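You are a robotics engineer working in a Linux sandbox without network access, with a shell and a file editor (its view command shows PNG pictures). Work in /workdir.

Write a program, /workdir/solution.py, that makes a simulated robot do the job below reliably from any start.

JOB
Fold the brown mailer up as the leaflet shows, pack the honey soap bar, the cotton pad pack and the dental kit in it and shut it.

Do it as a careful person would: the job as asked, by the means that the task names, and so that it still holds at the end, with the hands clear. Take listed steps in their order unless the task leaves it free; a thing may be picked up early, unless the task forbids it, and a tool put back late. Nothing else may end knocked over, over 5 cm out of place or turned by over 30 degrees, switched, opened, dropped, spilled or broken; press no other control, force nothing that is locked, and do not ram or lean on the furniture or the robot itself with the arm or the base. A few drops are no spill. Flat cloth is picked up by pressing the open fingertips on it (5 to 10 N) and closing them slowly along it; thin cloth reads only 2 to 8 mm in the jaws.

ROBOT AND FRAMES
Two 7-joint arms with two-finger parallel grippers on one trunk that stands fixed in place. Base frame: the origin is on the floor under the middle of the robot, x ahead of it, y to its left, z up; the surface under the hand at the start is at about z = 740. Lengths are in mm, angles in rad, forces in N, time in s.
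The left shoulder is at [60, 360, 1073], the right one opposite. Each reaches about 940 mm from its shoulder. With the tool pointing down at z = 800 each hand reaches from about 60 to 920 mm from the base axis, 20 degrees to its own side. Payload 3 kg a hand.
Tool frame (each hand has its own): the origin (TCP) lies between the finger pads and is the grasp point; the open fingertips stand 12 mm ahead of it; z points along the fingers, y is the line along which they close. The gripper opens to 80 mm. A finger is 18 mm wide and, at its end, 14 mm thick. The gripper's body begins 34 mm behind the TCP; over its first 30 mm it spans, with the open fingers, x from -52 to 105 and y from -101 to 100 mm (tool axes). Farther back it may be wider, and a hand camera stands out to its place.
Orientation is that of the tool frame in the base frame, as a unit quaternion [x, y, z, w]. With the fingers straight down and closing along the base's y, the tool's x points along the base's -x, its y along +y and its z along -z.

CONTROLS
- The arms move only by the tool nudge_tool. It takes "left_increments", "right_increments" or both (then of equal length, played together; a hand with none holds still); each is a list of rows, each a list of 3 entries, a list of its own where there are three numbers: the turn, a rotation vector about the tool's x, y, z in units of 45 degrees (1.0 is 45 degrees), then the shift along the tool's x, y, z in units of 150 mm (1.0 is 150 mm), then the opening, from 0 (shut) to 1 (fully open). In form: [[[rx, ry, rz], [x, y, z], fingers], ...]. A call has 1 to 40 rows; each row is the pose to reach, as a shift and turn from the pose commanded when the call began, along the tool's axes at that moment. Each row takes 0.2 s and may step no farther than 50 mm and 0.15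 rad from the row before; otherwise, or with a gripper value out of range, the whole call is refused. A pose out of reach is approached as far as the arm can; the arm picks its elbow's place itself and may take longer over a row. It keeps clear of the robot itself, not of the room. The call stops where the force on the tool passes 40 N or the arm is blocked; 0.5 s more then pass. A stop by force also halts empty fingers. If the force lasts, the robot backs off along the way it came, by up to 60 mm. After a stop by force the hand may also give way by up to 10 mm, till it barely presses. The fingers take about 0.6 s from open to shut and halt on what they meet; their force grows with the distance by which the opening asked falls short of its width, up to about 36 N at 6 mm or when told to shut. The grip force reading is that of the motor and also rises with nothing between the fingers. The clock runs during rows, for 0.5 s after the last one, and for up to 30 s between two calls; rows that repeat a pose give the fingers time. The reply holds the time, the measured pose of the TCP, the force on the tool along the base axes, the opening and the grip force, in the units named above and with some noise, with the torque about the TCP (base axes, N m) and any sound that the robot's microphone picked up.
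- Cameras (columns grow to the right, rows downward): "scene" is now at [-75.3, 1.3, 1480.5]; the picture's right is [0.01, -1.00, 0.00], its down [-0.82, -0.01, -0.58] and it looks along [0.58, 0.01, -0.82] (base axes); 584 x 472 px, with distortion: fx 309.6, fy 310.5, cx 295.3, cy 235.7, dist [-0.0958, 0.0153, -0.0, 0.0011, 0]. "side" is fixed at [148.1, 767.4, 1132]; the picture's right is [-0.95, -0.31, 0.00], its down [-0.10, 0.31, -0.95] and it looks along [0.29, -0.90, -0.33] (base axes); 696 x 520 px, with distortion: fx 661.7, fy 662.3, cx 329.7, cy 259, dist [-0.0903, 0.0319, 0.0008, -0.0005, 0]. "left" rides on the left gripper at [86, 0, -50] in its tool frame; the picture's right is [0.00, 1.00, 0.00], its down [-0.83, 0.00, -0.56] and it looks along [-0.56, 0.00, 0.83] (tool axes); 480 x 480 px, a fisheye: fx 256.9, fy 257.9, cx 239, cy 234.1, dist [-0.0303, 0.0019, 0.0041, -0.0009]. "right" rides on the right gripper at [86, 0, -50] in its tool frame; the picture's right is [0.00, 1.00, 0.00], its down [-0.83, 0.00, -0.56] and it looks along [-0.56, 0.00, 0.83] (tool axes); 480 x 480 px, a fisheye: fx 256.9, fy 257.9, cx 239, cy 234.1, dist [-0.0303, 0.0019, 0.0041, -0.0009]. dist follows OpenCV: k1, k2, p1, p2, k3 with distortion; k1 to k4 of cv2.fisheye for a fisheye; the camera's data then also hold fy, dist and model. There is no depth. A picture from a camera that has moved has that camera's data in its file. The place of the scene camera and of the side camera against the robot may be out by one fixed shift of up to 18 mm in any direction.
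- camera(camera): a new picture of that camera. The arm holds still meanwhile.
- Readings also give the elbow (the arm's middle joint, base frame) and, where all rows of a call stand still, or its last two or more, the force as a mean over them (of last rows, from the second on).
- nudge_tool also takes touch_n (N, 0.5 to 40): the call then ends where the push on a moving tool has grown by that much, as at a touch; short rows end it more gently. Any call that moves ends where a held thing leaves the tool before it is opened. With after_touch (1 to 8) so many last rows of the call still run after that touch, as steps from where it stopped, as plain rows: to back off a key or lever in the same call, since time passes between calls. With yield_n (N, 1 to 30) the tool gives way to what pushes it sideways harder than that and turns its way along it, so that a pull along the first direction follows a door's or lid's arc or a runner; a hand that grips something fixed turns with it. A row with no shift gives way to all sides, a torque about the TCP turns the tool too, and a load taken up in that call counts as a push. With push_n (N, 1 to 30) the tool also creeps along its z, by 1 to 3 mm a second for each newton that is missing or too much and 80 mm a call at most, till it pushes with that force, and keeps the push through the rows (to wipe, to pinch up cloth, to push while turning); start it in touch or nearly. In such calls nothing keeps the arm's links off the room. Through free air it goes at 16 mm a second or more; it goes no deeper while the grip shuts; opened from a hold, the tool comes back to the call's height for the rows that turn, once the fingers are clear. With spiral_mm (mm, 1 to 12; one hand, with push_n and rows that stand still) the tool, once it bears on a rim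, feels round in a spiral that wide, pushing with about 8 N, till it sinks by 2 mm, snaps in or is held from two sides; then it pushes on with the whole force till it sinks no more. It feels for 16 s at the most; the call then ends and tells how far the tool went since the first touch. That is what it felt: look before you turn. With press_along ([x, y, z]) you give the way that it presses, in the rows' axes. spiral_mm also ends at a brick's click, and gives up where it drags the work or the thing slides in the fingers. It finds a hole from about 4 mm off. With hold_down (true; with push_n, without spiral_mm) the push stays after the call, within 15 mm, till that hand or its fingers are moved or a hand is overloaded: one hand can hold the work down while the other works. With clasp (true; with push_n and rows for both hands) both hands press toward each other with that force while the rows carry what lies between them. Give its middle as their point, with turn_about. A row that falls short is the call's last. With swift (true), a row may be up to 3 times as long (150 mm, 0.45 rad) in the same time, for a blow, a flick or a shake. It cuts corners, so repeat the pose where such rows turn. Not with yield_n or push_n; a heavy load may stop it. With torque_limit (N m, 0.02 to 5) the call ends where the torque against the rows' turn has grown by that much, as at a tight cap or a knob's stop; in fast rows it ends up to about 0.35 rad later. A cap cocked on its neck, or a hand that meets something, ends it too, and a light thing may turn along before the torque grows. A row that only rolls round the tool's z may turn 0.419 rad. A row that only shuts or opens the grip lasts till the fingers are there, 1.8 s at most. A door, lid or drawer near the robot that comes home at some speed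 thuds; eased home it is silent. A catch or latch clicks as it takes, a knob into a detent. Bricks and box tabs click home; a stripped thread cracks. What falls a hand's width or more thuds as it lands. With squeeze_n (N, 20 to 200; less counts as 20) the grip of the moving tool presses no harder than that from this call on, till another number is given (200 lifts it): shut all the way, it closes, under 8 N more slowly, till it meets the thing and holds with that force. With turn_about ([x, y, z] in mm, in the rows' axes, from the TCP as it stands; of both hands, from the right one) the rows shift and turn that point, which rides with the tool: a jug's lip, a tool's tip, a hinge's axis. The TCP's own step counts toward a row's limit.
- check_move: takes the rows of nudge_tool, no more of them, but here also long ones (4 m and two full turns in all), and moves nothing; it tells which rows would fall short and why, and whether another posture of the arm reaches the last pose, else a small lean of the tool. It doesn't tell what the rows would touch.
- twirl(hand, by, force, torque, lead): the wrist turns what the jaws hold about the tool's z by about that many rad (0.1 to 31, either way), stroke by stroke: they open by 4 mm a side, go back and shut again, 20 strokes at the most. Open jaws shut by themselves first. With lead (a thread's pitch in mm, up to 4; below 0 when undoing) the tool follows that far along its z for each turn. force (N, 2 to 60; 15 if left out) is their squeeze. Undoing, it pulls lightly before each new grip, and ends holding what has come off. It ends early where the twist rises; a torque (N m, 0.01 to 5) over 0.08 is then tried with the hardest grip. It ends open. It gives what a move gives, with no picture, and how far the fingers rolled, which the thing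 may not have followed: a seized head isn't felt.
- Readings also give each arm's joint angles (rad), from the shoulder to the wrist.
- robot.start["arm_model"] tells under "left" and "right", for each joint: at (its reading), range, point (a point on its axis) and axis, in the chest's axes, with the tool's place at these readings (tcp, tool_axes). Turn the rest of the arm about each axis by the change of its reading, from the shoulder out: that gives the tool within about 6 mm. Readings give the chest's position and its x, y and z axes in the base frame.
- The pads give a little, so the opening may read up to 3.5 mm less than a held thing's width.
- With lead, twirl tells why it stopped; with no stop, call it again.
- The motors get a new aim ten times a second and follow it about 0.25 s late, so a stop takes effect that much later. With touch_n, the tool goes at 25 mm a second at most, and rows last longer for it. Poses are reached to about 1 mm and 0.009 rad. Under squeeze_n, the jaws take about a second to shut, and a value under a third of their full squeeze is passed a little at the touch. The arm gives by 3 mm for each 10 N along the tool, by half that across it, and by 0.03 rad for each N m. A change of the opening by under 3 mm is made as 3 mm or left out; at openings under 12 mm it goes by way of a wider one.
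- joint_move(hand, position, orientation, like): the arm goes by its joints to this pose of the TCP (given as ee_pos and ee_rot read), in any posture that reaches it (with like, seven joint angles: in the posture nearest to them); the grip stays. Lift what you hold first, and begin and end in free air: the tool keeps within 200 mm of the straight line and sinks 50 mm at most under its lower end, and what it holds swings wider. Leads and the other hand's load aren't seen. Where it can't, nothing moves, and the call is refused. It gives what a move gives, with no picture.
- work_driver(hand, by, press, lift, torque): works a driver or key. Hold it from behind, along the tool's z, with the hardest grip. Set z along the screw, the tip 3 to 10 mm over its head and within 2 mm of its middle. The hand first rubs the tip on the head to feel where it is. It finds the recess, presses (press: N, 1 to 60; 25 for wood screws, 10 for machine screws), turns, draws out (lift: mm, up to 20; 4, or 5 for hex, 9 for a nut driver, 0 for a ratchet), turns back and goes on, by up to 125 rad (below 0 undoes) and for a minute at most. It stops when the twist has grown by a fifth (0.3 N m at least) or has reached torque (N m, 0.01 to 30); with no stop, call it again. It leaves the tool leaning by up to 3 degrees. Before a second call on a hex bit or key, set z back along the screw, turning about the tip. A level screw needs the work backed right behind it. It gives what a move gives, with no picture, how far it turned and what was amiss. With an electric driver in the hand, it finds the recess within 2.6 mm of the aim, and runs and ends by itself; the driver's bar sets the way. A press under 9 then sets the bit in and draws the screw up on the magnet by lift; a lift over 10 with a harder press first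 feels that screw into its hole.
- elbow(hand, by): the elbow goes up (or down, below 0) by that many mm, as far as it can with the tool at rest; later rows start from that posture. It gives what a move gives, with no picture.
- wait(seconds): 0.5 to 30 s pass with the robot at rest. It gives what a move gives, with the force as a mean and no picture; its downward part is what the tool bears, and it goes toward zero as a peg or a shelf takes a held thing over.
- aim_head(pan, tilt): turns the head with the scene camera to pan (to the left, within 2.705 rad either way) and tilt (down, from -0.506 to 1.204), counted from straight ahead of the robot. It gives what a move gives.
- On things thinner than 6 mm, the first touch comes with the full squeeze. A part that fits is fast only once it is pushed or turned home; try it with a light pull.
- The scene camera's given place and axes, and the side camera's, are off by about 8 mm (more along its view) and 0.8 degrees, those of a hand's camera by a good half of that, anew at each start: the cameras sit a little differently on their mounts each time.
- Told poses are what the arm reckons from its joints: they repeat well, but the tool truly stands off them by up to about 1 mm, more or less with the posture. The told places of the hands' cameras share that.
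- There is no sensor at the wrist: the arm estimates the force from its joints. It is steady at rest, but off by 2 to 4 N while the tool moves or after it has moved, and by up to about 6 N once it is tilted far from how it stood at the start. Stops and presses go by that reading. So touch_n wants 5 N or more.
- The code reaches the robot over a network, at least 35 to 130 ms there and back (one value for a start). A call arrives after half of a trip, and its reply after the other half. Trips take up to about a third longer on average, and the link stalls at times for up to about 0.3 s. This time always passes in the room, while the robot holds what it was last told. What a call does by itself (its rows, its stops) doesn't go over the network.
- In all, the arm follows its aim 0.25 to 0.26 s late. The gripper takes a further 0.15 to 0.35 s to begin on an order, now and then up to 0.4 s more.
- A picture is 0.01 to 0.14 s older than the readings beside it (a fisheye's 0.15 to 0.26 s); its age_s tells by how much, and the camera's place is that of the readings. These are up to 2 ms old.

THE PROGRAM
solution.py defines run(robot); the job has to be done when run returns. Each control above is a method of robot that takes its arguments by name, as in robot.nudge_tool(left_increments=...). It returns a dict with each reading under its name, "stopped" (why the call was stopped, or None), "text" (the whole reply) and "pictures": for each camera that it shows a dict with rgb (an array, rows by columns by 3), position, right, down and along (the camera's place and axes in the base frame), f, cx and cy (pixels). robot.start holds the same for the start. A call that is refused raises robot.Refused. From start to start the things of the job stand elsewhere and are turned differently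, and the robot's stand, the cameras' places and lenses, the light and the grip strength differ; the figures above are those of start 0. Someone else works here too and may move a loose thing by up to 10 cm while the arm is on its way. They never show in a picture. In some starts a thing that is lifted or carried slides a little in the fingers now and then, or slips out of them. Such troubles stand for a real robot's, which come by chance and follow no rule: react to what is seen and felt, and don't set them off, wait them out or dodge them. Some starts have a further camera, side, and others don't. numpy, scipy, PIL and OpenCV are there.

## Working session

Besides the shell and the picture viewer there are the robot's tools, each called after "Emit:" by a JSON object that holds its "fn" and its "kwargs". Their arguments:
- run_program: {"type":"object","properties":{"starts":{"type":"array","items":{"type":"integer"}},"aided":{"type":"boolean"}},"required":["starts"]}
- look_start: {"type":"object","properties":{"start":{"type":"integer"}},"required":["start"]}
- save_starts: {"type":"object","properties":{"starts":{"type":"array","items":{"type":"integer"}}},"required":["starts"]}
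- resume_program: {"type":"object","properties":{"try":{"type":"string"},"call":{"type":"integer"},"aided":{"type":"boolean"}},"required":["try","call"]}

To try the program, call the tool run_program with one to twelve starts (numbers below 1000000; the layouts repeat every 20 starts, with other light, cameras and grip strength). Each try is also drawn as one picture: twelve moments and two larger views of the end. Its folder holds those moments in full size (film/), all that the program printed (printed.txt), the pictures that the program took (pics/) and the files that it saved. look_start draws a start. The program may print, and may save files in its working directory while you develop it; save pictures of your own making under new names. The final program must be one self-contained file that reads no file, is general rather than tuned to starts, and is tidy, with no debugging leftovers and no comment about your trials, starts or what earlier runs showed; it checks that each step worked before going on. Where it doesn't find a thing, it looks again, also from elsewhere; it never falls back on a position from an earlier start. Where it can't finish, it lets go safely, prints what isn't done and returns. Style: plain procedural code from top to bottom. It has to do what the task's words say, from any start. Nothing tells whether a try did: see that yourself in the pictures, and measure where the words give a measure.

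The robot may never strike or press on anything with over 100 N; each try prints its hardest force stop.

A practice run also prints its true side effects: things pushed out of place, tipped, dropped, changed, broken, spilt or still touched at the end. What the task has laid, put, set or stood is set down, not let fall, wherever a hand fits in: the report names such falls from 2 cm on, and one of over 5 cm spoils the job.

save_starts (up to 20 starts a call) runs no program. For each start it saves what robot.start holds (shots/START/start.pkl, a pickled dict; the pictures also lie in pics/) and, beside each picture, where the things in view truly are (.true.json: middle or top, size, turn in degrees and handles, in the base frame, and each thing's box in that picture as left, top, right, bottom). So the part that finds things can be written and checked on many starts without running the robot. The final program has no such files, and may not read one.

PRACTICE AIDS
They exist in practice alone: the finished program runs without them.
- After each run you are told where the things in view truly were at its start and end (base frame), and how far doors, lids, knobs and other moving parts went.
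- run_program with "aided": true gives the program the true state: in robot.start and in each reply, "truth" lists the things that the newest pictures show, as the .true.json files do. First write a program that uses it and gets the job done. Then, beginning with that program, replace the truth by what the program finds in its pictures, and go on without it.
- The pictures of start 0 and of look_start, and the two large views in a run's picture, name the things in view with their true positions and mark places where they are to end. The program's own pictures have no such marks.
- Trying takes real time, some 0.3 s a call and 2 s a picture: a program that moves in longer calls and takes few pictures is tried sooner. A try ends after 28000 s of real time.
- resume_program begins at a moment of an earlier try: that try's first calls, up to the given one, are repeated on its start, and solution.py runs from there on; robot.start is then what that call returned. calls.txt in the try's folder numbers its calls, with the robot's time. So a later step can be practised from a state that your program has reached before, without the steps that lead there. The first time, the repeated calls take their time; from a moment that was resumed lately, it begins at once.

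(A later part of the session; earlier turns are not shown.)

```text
truly, parts that move: brown mailer left front ear turns from 90 (shut) to 0 (open) degrees: -0 at the start, -0 to 160.3 on the way, 89.5 at the end; brown mailer front wall turns from 90 (shut) to 0 (open) degrees: 0 at the start, -36.7 to 121.3 on the way, 89.4 at the end; brown mailer left outer wall turns from 90 (shut) to 0 (open) degrees: -0 at the start, -2.5 to 90.3 on the way, 89.6 at the end; brown mailer left wall top turns from 90 (shut) to 0 (open) degrees: 0 at the start, 0 to 98 on the way, 88.8 at the end; brown mailer right front ear turns from 90 (shut) to 0 (open) degrees: -0 at the start, -0 to 160.2 on the way, 89.5 at the end; brown mailer left inner wall turns from 90 (shut) to 0 (open) degrees: 0 at the start, 0 to 103.2 on the way, 90.5 at the end; brown mailer left back ear turns from 90 (shut) to 0 (open) degrees: 0 at the start, -0.3 to 158.7 on the way, 89.5 at the end; brown mailer back wall turns from 90 (shut) to 0 (open) degrees: -0 at the start, -0 to 137.7 on the way, 90.9 at the end

start 23: the program ran to its end; ended at 902 s after 339 calls; force stops 0; side effects: none; picture: runs/077_start23/film.png
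truly, at the start (base frame, mm): brown mailer middle [557.0, -254.0, 741.0], turned -83.0 degrees; honey soap bar middle [725.0, 81.0, 753.0], turned 105.0 degrees; brown mailer inside top [561.0, -253.0, 743.0], turned -83.0 degrees; cotton pad pack middle [642.0, 73.0, 752.0], turned 99.0 degrees; dental kit middle [568.0, 66.0, 752.0], turned 93.0 degrees; brown mailer right front ear middle [484.0, -384.0, 741.0], turned to -0.0 degrees (shut 90.0, open 0.0); brown mailer right outer wall middle [573.0, -384.0, 741.0], turned to -0.0 degrees (shut 90.0, open 0.0); brown mailer right wall top middle [578.0, -419.0, 741.0], turned to 0.0 degrees (shut 90.0, open 0.0); brown mailer front wall middle [468.0, -265.0, 741.0], turned to 0.0 degrees (shut 90.0, open 0.0); welcome goods tray middle [650.0, 74.0, 744.0], turned 95.0 degrees; brown mailer right inner wall middle [582.0, -454.0, 741.0], turned to 0.0 degrees (shut 90.0, open 0.0); brown mailer right back ear middle [660.0, -362.0, 741.0], turned to 0.0 degrees (shut 90.0, open 0.0); brown mailer back wall middle [647.0, -243.0, 741.0], turned to -0.0 degrees (shut 90.0, open 0.0); brown mailer left front ear middle [454.0, -145.0, 741.0], turned to -0.0 degrees (shut 90.0, open 0.0); brown mailer left outer wall middle [541.0, -124.0, 741.0], turned to -0.0 degrees (shut 90.0, open 0.0); brown mailer right lid wing middle [748.0, -342.0, 741.0], turned to 0.0 degrees (shut 90.0, open 0.0)
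truly, at the end (base frame, mm): brown mailer middle [463.0, -126.0, 741.0], turned -87.0 degrees; honey soap bar middle [493.0, -86.0, 752.0], turned 95.0 degrees; brown mailer inside top [467.0, -126.0, 743.0], turned -87.0 degrees; cotton pad pack middle [494.0, -166.0, 751.0], turned 93.0 degrees; dental kit middle [453.0, -124.0, 751.0], turned 93.0 degrees; brown mailer left wall top middle [458.0, -31.0, 807.0], turned to 89.1 degrees (shut 90.0, open 0.0); brown mailer right wall top middle [469.0, -221.0, 807.0], turned to 85.9 degrees (shut 90.0, open 0.0); brown mailer left outer wall middle [458.0, -28.0, 774.0], turned to 89.6 degrees (shut 90.0, open 0.0); brown mailer right front ear middle [437.0, -223.0, 773.0], turned to 89.5 degrees (shut 90.0, open 0.0); brown mailer right outer wall middle [469.0, -224.0, 774.0], turned to 89.6 degrees (shut 90.0, open 0.0); brown mailer left lid wing middle [460.0, -40.0, 780.0], turned to 91.5 degrees (shut 90.0, open 0.0); brown mailer right lid wing middle [470.0, -212.0, 780.0], turned to 92.5 degrees (shut 90.0, open 0.0); brown mailer left front ear middle [426.0, -33.0, 773.0], turned to 89.5 degrees (shut 90.0, open 0.0); brown mailer left inner wall middle [458.0, -35.0, 775.0], turned to 90.2 degrees (shut 90.0, open 0.0); brown mailer right inner wall middle [469.0, -217.0, 775.0], turned to 93.5 degrees (shut 90.0, open 0.0); brown mailer left back ear middle [489.0, -29.0, 772.0], turned to 89.5 degrees (shut 90.0, open 0.0)
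truly, parts that move: brown mailer right front ear turns from 90 (shut) to 0 (open) degrees: -0 at the start, -0 to 155.9 on the way, 89.5 at the end; brown mailer right outer wall turns from 90 (shut) to 0 (open) degrees: -0 at the start, -0 to 90.4 on the way, 89.6 at the end; brown mailer right wall top turns from 90 (shut) to 0 (open) degrees: 0 at the start, 0 to 98 on the way, 85.9 at the end; brown mailer front wall turns from 90 (shut) to 0 (open) degrees: 0 at the start, -37.2 to 118.9 on the way, 89.4 at the end; brown mailer right inner wall turns from 90 (shut) to 0 (open) degrees: 0 at the start, 0 to 110.6 on the way, 93.5 at the end; brown mailer right back ear turns from 90 (shut) to 0 (open) degrees: 0 at the start, 0 to 161.3 on the way, 89.5 at the end; brown mailer back wall turns from 90 (shut) to 0 (open) degrees: -0 at the start, -0 to 137.8 on the way, 90.9 at the end; brown mailer left front ear turns from 90 (shut) to 0 (open) degrees: -0 at the start, -0 to 161 on the way, 89.5 at the end
```

```bash
cd /workdir; ls; wc -l dev/src/*.py
```

```text
__pycache__
dev
pics
runs
shots
solution.py
start0
# NOTES (dev only)
Box frame: origin base centre on table, X box right, Y to lid, truth yaw = direction of X. Card 3 thick. Table z=740.
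Hinges: front/back wall Y=-+57.5 (65 high); ears X=+-95 (to 148); outer wall X=+-98.3, top 163.3, inner 170.1 (to 232, tabs 235); lid Y=122.4; wings X=+-87 (to 141); tuck Y=234 (to 292)
Leaflet: 2 front+back up, 3 ears, 4 sides up, 5 roll inner, 6 wings+tuck, 7 shut (tuck inside front wall)
Hand: body x+-20..32,y+-101,z-34..-100; black box x-52..-30,y+-16,z-50..-88; camera x75..105,y+-12,z-50..-88
Starts 7, 9, 12: blank turned far. Items: soap 66x44x18 yellow, pads 58x46x17 pink, dental 105x28x17 teal; inside zone 152x88
dev/: cam.py (project/rect), mont.py (montage), lib0.py (motion)
Facts: rows that fall short reset commanded pose to reached one (text has 'out of reach'). Force stop resets BOTH hands' commands. touch at step 2mm/row on table gave 40N stop -> go slower. Press stiffness ~2N/mm.
Right hand can't go low within ~270mm of its shoulder axis. Left stretched at ~(620,-170). Two vertical hands >=200mm apart.
Experiments: cat dev/lib0.py + main(robot) > solution.py ; dev/last.sh prints log. truth in every reply (16 things only).
Run 007: friction lift of flat edge WORKS (closed vertical finger side face, tip z~1, preload>=2mm; lateral stiffness 2.3N/mm) but holder must press the BASE panel itself (else weakest crease bends). push_n+hold_down holds well. touch step .7mm/row, touch_n 5 OK.
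Ideas: gripping a raised panel & turning about its hinge needs no holder (table reacts). Side wall roll: pinch double wall to click. Tuck flap must be >=106deg to enter. Dental kit along X needs lid bent back (test range).
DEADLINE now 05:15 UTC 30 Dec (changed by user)
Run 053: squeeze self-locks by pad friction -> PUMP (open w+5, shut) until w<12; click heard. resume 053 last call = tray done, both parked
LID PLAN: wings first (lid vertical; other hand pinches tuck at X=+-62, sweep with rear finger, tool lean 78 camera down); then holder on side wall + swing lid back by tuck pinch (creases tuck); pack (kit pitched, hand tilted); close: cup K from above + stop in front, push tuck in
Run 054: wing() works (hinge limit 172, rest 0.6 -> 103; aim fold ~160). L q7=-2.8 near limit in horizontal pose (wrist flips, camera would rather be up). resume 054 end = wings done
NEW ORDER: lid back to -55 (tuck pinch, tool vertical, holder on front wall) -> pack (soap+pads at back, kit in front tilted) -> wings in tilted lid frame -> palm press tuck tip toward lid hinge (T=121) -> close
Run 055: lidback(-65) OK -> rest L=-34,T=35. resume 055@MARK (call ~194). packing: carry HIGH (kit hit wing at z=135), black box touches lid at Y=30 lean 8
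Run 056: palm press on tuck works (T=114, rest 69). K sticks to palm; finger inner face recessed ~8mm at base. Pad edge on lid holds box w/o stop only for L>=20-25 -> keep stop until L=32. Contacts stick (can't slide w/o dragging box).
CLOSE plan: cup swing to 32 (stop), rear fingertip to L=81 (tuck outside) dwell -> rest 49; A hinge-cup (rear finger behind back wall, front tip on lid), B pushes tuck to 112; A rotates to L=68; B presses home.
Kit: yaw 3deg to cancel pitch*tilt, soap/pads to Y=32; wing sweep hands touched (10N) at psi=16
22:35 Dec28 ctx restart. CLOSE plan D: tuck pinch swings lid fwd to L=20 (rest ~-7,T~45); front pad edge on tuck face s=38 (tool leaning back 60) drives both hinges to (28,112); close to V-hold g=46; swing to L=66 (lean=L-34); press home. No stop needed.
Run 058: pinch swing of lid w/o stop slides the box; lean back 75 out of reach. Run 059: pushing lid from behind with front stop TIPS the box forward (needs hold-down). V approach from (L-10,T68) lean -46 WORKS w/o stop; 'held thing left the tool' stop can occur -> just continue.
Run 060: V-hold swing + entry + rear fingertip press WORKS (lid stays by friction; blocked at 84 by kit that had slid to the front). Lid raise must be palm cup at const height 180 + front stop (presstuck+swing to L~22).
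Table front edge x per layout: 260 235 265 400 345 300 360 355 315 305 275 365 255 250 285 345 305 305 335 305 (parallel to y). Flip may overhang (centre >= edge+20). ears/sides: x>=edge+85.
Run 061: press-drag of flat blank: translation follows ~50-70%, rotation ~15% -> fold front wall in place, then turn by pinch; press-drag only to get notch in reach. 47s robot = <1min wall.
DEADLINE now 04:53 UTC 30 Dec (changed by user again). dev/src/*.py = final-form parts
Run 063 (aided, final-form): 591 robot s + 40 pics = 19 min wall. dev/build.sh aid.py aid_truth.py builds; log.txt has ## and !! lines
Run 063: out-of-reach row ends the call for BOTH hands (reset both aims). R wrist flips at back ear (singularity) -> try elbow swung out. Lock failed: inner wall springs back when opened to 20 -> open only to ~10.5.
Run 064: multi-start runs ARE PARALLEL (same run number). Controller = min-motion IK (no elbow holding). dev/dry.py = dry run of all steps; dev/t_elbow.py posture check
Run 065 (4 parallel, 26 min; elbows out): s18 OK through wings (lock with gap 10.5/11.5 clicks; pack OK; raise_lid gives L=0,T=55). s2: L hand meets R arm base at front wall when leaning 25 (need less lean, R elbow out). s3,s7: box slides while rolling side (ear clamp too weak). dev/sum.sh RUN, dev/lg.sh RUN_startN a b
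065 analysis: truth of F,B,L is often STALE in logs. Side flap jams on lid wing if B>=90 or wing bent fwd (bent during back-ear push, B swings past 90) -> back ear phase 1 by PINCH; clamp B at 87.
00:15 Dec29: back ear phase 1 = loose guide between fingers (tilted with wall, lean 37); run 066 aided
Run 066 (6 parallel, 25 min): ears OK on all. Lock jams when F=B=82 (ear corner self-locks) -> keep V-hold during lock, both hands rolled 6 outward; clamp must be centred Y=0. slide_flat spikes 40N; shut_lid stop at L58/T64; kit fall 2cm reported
  122 dev/src/a_geometry.py
  193 dev/src/b_motion.py
   64 dev/src/c0_camera.py
  180 dev/src/c1_fitting.py
  130 dev/src/c2_looking.py
  105 dev/src/d_plan.py
  522 dev/src/e_steps.py
   74 dev/src/f_packing.py
   92 dev/src/g_main.py
 1482 total
```

```bash
cd /workdir; cat dev/sum.sh dev/g.sh dev/f.sh dev/res.sh dev/build.sh; dev/sum.sh 077 | cut -c1-200 | head -80
```

```text
#!/bin/bash
# usage: sum.sh RUN  -> looks and trouble of each start
for d in /workdir/runs/$1_*/; do echo "=== $d"; grep -E '^##|!!' $d/log.txt | grep -v 'as much as\|changed by as m\|^## places\|start:' | sed -E 's/ stale( [a-zA-Z]{1,3})*( |$)/ /; s/q\[[^]]*\]//g; s/\(the readings are from.*//; s/ +/ /g; s/\[ /[/g; s/^## LOOK/L/; s/, 74[0-2]\]/]/' | python3 -c "
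import sys,re
last={}
for l in sys.stdin:
    def f(m):
        k,v=m.group(1),int(m.group(2)); o=last.get(k); 
        if o is not None and abs(o-v)<3: return ''
        last[k]=v; return m.group(0)
    print(re.sub(r' ([a-zA-Z]{1,3})=(-?\d+)',f,l.rstrip())[:${2:-230}])
"; done
#!/bin/bash
# usage: g.sh RUN_startN regex [width]
grep -E "$2" /workdir/runs/$1/log.txt | sed -E 's/q\[[^]]*\]//g; s/ +/ /g; s/\[ /[/g; s/ [lr](fe|be|o|t|i)=[-0-9]+//g; s/; the commanded.*//; s/ F=(89|9[012]) B=(89|9[012])//; s/ lg=9. rg=9.//; s/, 74[01]\]/]/; s/ stale.*$//; s/stopped in row/row/; s/the force on the tool//' | cut -c1-${3:-170}
#!/bin/bash
# usage: f.sh RUN from to ; compact call lines, only changed angles
/workdir/dev/lg.sh $1 $2 $3 400 | sed -E 's/q\[[^]]*\]//g; s/ (fold_side|fold_box|shut_box|pack_goods):[0-9]+//; s/ +/ /g; s/; the commanded.*//' | python3 -c "
import sys,re
last={}
for l in sys.stdin:
    def f(m):
        k,v=m.group(1),int(m.group(2)); o=last.get(k)
        if o is not None and abs(o-v)<1: return ''
        last[k]=v; return m.group(0)
    def g(m):
        o=last.get('M'); last['M']=m.group(0)
        return '' if o==m.group(0) else m.group(0)
    print(re.sub(r' M\[.*?t\d+',g,re.sub(r' ([a-zA-Z]{1,3})=(-?\d+)',f,l.rstrip()))[:230])
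"
#!/bin/bash
# usage: res.sh RUN_startN lookNumber 'first step' 'last step' [extra files]; builds a resumable solution.py
cat > /workdir/dev/_res.py <<P


def survey():
    d = pickle.load(open('/workdir/runs/$1/look$(printf %02d $2).pkl', 'rb'))
    aim = S['aim']
    S.update(d['S'])
    S['aim'] = {h: (*aim[h][:2], d['S']['aim'][h][2]) for h in HANDS}
    TR.update({k: v for k, v in d['truth'].items()})
    look()


_logged_repeat = repeat


def repeat(what, *a, **k):
    LOG['on'] = LOG.get('on') or '$3' in what
    if not LOG['on']:
        return True
    result = _logged_repeat(what, *a, **k)
    if '$4' and '$4' in what:
        raise SystemExit
    return result
P
/workdir/dev/build.sh aid.py aid_vision.py _res.py ${@:5}
python3 -c "
import pickle; d=pickle.load(open('/workdir/runs/$1/look$(printf %02d $2).pkl','rb')); print('resume at call',d['call'],d['what'])"
#!/bin/bash
# usage: dev/build.sh [extra dev files...]
cd /workdir/dev
cat src/*.py "$@" > /workdir/solution.py
python3 -m py_compile /workdir/solution.py && python3 -m pyflakes /workdir/solution.py 2>/dev/null
=== /workdir/runs/077_start23/
## SURVEY M[557, -254] y-83 t0 err[-0. 0.8]y-0.4 z740.3 slide [0. -10. 0.]
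L2 c18 t26 touch the mailer: M[557, -254] y-83 t0 err[0.5 0.8]y-0.3 q 0.97
L3 c37 t83 fold up the front wall: F=69 M[559, -254] y-83 t0 err[0.9 0.2]y0.1 q 0.97
L4 c62 t169 fold up the back wall: B=64 M[500, -219] y-76 t0 err[0.1 -0.2]y-0.3 q 0.91
L5 c83 t239 fold in the right ears: rfe=91 rbe=95 M[500, -218] y-76 t0 err[-0.5 0.2]y-0.4 q 0.92
L6 c104 t310 fold in the left ears: B=68 lfe=94 lbe=94 M[500, -218] y-76 t0 err[0.5 0.8]y-0.3 q 0.94
L7 c115 t341 crease the right side: ro=31 M[504, -219] y-76 t0 err[0. -0.1]y-0.7 q 0.94
135 t400 lock_side:1147 fold_side:1177 |l [-99 -1 8] F[1 -2 8] w3.1 |r [97 -27 26] F[2 2 6] w9.8 F=90 B=90 lfe=82 lbe=81 rbe=90 ro=90 rt=80 ri=100 M[501, -224] y-78 t0 !! heard: click, click
L8 c143 t413 lock the right side: rt=86 ri=93 M[501, -220] y-78 t0 err[-1.3 1. ]y-0.2 q 0.95
L9 c154 t441 crease the left side: lfe=87 lbe=87 lo=30 M[501, -219] y-78 t0 err[-0.5 0.8]y-0.6 q 0.98
169 t486 lock_side:1146 fold_side:1169 |l [-95 -6 24] F[1 -1 1] w9.4 lfe=90 lbe=90 lo=90 lt=81 li=100 M[503, -218] y-79 t0 !! heard: click, click
L10 c177 t500 lock the left side: lt=89 li=90 M[503, -218] y-79 t0 err[0.4 0.1]y0.2 q 0.98
L11 c193 t540 bend the lid back: L=-42 T=52 M[490, -179] y-86 t0 err[0.4 0.5]y-0.2 q 0.97 soap[-243 253 13]y11t0 pad[-241 169 12]y5t0 kit[-239 95 12]y-1t0
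L15 c213 t580 pack the honey soap bar: M[490, -179] y-86 t0 err[0.1 0.8]y-0.2 q 0.98 soap[-34 30 12]y1t0 pad[-241 169 12]y5t0 kit[-239 95 12]y-1t0
## good cotton pad pack 1 [4.8 6.5 0.8] {'top': array([646.8, 79.5, 761.3]), 'yaw': np.float64(8.59121889525346), 'width': 58.0}
L19 c232 t614 pack the cotton pad pack: M[490, -179] y-86 t0 err[0.1 0.9]y-0.2 q 0.97 soap[-37 31 12]y1t0 pad[37 31 11]y1t0 kit[-239 95 12]y-1t0
L23 c251 t647 pack the dental kit: M[490, -179] y-86 t0 err[0. 0.2]y-0.2 q 0.97 soap[-37 31 12]y1t0 pad[37 31 11]y1t0 kit[-4 -9 11]y1t0
L24 c261 t667 move the mailer: M[468, -130] y-86 t0 err[0.7 0.7]y0.2 q 0.93
L25 c273 t706 fold the right wing: T=41 rg=93 M[464, -130] y-86 t0 err[0.5 0.8]y0.0 q 0.92
L26 c285 t744 fold the left wing: lg=92 M[464, -129] y-86 t0 err[1.5 0.3]y-0.2 q 0.93
L27 c297 t790 raise the lid: L=4 T=67 M[461, -127] y-86 t0 err[-0.5 0.7]y-0.3 q 0.93 soap[-38 32 12]y2t0 pad[38 28 11]y-1t0 kit[-3 -10 11]y0t0
L28 c315 t828 put the tuck flap in: L=85 T=94 M[463, -127] y-87 t0 err[-1.1 0.6]y0.2 rg-31 q 0.93 soap[-39 31 12]y2t0 pad[41 29 11]y0t0 kit[-3 -10 11]y0t0
L29 c323 t852 press the lid home: L=91 T=88 M[463, -126] y-87 t0 err[-0.6 0.3]y0.0 lg-14 rg-31 q 0.93 soap[-38 31 12]y2t0 pad[42 29 11]y0t0 kit[-2 -10 11]y0t0
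L30 c331 t877 press the lid home: M[463, -126] y-87 t0 err[-0.8 0.7]y0.1 lg-14 rg-31 q 0.93 soap[-38 32 12]y2t0 pad[42 29 11]y0t0 kit[-3 -10 11]y0t0
L31 c339 t902 press the lid home: M[463, -126] y-87 t0 err[-0.9 0.7]y-0.0 lg-15 rg-31 q 0.93 soap[-38 32 12]y2t0 pad[42 29 11]y0t0 kit[-3 -10 11]y0t0
## Not done: press the lid home, and the steps after it.
=== /workdir/runs/077_start25/
## SURVEY M[519, -173] y-116 t0 err[0.8 0.9]y-0.8 z740.8 slide [0. 0. 0.]
L2 c18 t25 touch the mailer: M[519, -173] y-116 t0 err[1.4 0.7]y-0.8 q 0.97
L3 c39 t80 fold up the front wall: F=69 M[522, -175] y-116 t0 err[1.1 0.3]y-0.4 q 0.96
L4 c64 t168 fold up the back wall: B=66 M[491, -168] y-86 t0 err[1.4 -0.7]y0.1 q 0.93
L5 c85 t238 fold in the right ears: rfe=93 rbe=94 M[491, -166] y-86 t0 err[1.7 0.3]y0.2 q 0.92
L6 c106 t309 fold in the left ears: lfe=94 lbe=93 M[493, -169] y-86 t0 err[1.4 -0.8]y-0.4 q 0.95
L7 c118 t341 crease the right side: B=69 ro=30 M[493, -170] y-87 t0 err[1.5 -1.1]y0.1 q 0.96
136 t395 lock_side:1145 fold_side:1177 |l [-99 -1 8] F[4 0 9] w3.0 |r [98 -27 29] F[0 0 -1] w13.8 F=90 B=86 lfe=82 lbe=81 rfe=90 rbe=90 ro=90 rt=80 ri=99 M[484, -176] y-92 t0 !! heard: click, click
L8 c146 t415 lock the right side: rt=88 ri=91 M[482, -172] y-93 t0 err[1.6 -0.5]y-0.1 q 0.93
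L9 c157 t443 crease the left side: lfe=87 lbe=86 lo=31 M[481, -172] y-93 t0 err[1.9 -1.4]y-0.2 q 0.94
174 t491 lock_side:1147 fold_side:1169 |l [-95 -8 24] F[0 3 6] w9.5 B=89 lfe=90 lbe=90 lo=90 lt=80 li=100 M[480, -174] y-93 t0 !! heard: click, click
L10 c181 t501 lock the left side: lt=88 li=92 M[480, -174] y-93 t0 err[1.1 -0.7]y-0.2 q 0.94
L11 c197 t542 bend the lid back: L=-42 T=52 M[439, -129] y-86 t0 err[1. -0.2]y0.1 q 0.97 soap[-387 10 12]y-21t0 pad[-344 81 11]y-27t0 kit[-307 145 11]y-33t0
## good honey soap bar 1 [10.6 6.5 1.1] {'top': array([432.6, 264.5, 763.1]), 'yaw': np.float64(163.26023604315458), 'width': 66.0}
## Broken off (pack the honey soap bar): the honey soap bar is not where it was.
L15 c213 t568 pack the honey soap bar: M[439, -129] y-86 t0 err[1.8 -0.1]y0.1 q 0.98 soap[-387 10 12]y-21t0 pad[-344 81 11]y-27t0 kit[-307 145 11]y-33t0
## good honey soap bar 1 [10.5 6.5 1.1] {'top': array([432.5, 264.5, 763.1]), 'yaw': np.float64(163.39141904900717), 'width': 66.0}
## Broken off (pack the honey soap bar): the honey soap bar is not where it was.
L19 c228 t589 pack the honey soap bar: M[439, -129] y-86 t0 err[1.6 -0.2]y0.0 q 0.99 soap[-387 10 12]y-21t0 pad[-344 81 11]y-27t0 kit[-307 145 11]y-33t0
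## good honey soap bar 1 [10.5 6.5 1.1] {'top': array([432.5, 264.5, 763.1]), 'yaw': np.float64(163.30847271017694), 'width': 66.0}
## Broken off (pack the honey soap bar): the honey soap bar is not where it was.
L23 c244 t610 pack the honey soap bar: M[439, -129] y-86 t0 err[1.6 -0.3]y0.1 q 0.99 soap[-387 10 12]y-21t0 pad[-344 81 11]y-27t0 kit[-307 145 11]y-33t0
## good honey soap bar 1 [10.5 6.4 1.1] {'top': array([432.5, 264.4, 763.1]), 'yaw': np.float64(163.09983101194038), 'width': 66.0}
## Broken off (pack the honey soap bar): the honey soap bar is not where it was.
L27 c259 t631 pack the honey soap bar: M[439, -129] y-86 t0 err[1.7 -0.3]y0.0 q 0.99 soap[-387 10 12]y-21t0 pad[-344 81 11]y-27t0 kit[-307 145 11]y-33t0
L31 c278 t665 pack the cotton pad pack: M[439, -129] y-86 t0 err[1.9 -0.1]y0.0 q 0.99 soap[-387 10 12]y-21t0 pad[38 30 10]y0t0 kit[-307 145 11]y-33t0
L35 c297 t699 pack the dental kit: M[440, -131] y-86 t0 err[2.3 0.2]y0.3 q 0.98 soap[-389 9 12]y-21t0 pad[39 31 10]y0t0 kit[-4 -10 10]y0t0
## good honey soap bar 1 [11. 6.3 1.2] {'top': array([433. , 264.3, 763.2]), 'yaw': np.float64(163.19087029727794), 'width': 66.0}
## Broken off (pack the honey soap bar): the honey soap bar is not where it was.
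L39 c313 t722 pack the honey soap bar: M[440, -131] y-86 t0 err[2.3 0.4]y0.3 q 0.98 soap[-389 9 12]y-21t0 pad[39 31 10]y0t0 kit[-4 -10 10]y0t0
## good honey soap bar 1 [10.1 6.5 1.1] {'top': array([432.1, 264.5, 763.1]), 'yaw': np.float64(163.2259883778206), 'width': 66.0}
## Broken off (pack the honey soap bar): the honey soap bar is not where it was.
L43 c328 t743 pack the honey soap bar: M[440, -131] y-86 t0 err[2.1 0.6]y0.3 q 0.98 soap[-389 9 12]y-21t0 pad[39 31 10]y0t0 kit[-4 -10 10]y0t0
## good honey soap bar 1 [9.3 6.5 1.1] {'top': array([431.3, 264.5, 763.1]), 'yaw': np.float64(163.20094223814172), 'width': 66.0}
## Broken off (pack the honey soap bar): the honey soap bar is not where it was.
L47 c344 t764 pack the honey soap bar: M[440, -131] y-86 t0 err[2.3 0.5]y0.4 q 0.98 soap[-389 9 12]y-21t0 pad[39 31 10]y0t0 kit[-4 -10 10]y0t0
## Not done: pack the honey soap bar, and the steps after it.
=== /workdir/runs/077_start26/
## SURVEY M[553, -139] y-65 t0 err[0.2 0.4]y0.4 z741.3 slide [0. 0. 0.]
L2 c18 t28 touch the mailer: M[553, -140] y-65 t0 err[-0.7 0.8]y0.4 q 0.96
27 t56 pry_front_wall:912 fold_front_wall:933 |l [2 -117 43] F[-2 -7 0] w0.0 |r [0 28 7] F[-1 4 11] w70 F=38 M[554, -139] y-65 t0 !! left hand out of reach, approached as far as the arm can: row 14 (r
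## Broken off (fold up the front wall): a pose is out of reach.
30 t61 withdraw:313 |l [2 -115 49] F[-2 -1 -2] w24 |r [0 28 7] F[-1 0 -1] w80 F=13 M[554, -139] y-65 t0 !! left hand out of reach, approached as far as the arm can: row 1 (row 1: the arm would meet th
32 t65 withdraw:313 |l [2 -115 94] F[-1 -1 -1] w24 |r [6 58 61] F[-1 -1 1] w80 M[554, -139] y-65 t0 !! left hand out of reach, approached as far as the arm can: row 4 (row 4: the arm would meet the ot
35 t74 withdraw:313 |l [-76 -45 214] F[0 0 -1] w24 M[554, -139] y-65 t0 !! left hand out of reach, approached as far as the arm can: row 9 (row 9: the arm would meet the other arm; short by 14.0 mm an
L3 c40 t81 fold up the front wall: M[554, -139] y-65 t0 err[-0.2 0.1]y0.4 q 0.96
L4 c47 t96 touch the mailer: M[554, -139] y-65 t0 err[-0.1 0.2]y0.4 q 0.96
57 t126 pry_front_wall:912 fold_front_wall:933 |l [4 -113 44] F[-3 -9 0] w0.0 |r [0 29 7] F[0 2 16] w70 F=42 M[556, -138] y-65 t0 !! left hand out of reach, approached as far as the arm can: row 14 (r
## Broken off (fold up the front wall): a pose is out of reach.
60 t132 withdraw:313 |l [4 -111 50] F[0 0 0] w24 |r [0 29 8] F[-1 -1 0] w80 F=17 M[556, -139] y-65 t0 !! left hand out of reach, approached as far as the arm can: row 1 (row 1: the arm would meet the 
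62 t135 withdraw:313 |l [4 -112 91] F[-1 -1 0] w24 |r [6 59 60] F[1 0 0] w80 M[556, -139] y-65 t0 !! left hand out of reach, approached as far as the arm can: row 3 (row 3: the arm would meet the othe
65 t144 withdraw:313 |l [-73 -42 213] F[-2 1 -1] w24 M[556, -139] y-65 t0 !! left hand out of reach, approached as far as the arm can: row 9 (row 9: the arm would meet the other arm; short by 3.0 mm a
```

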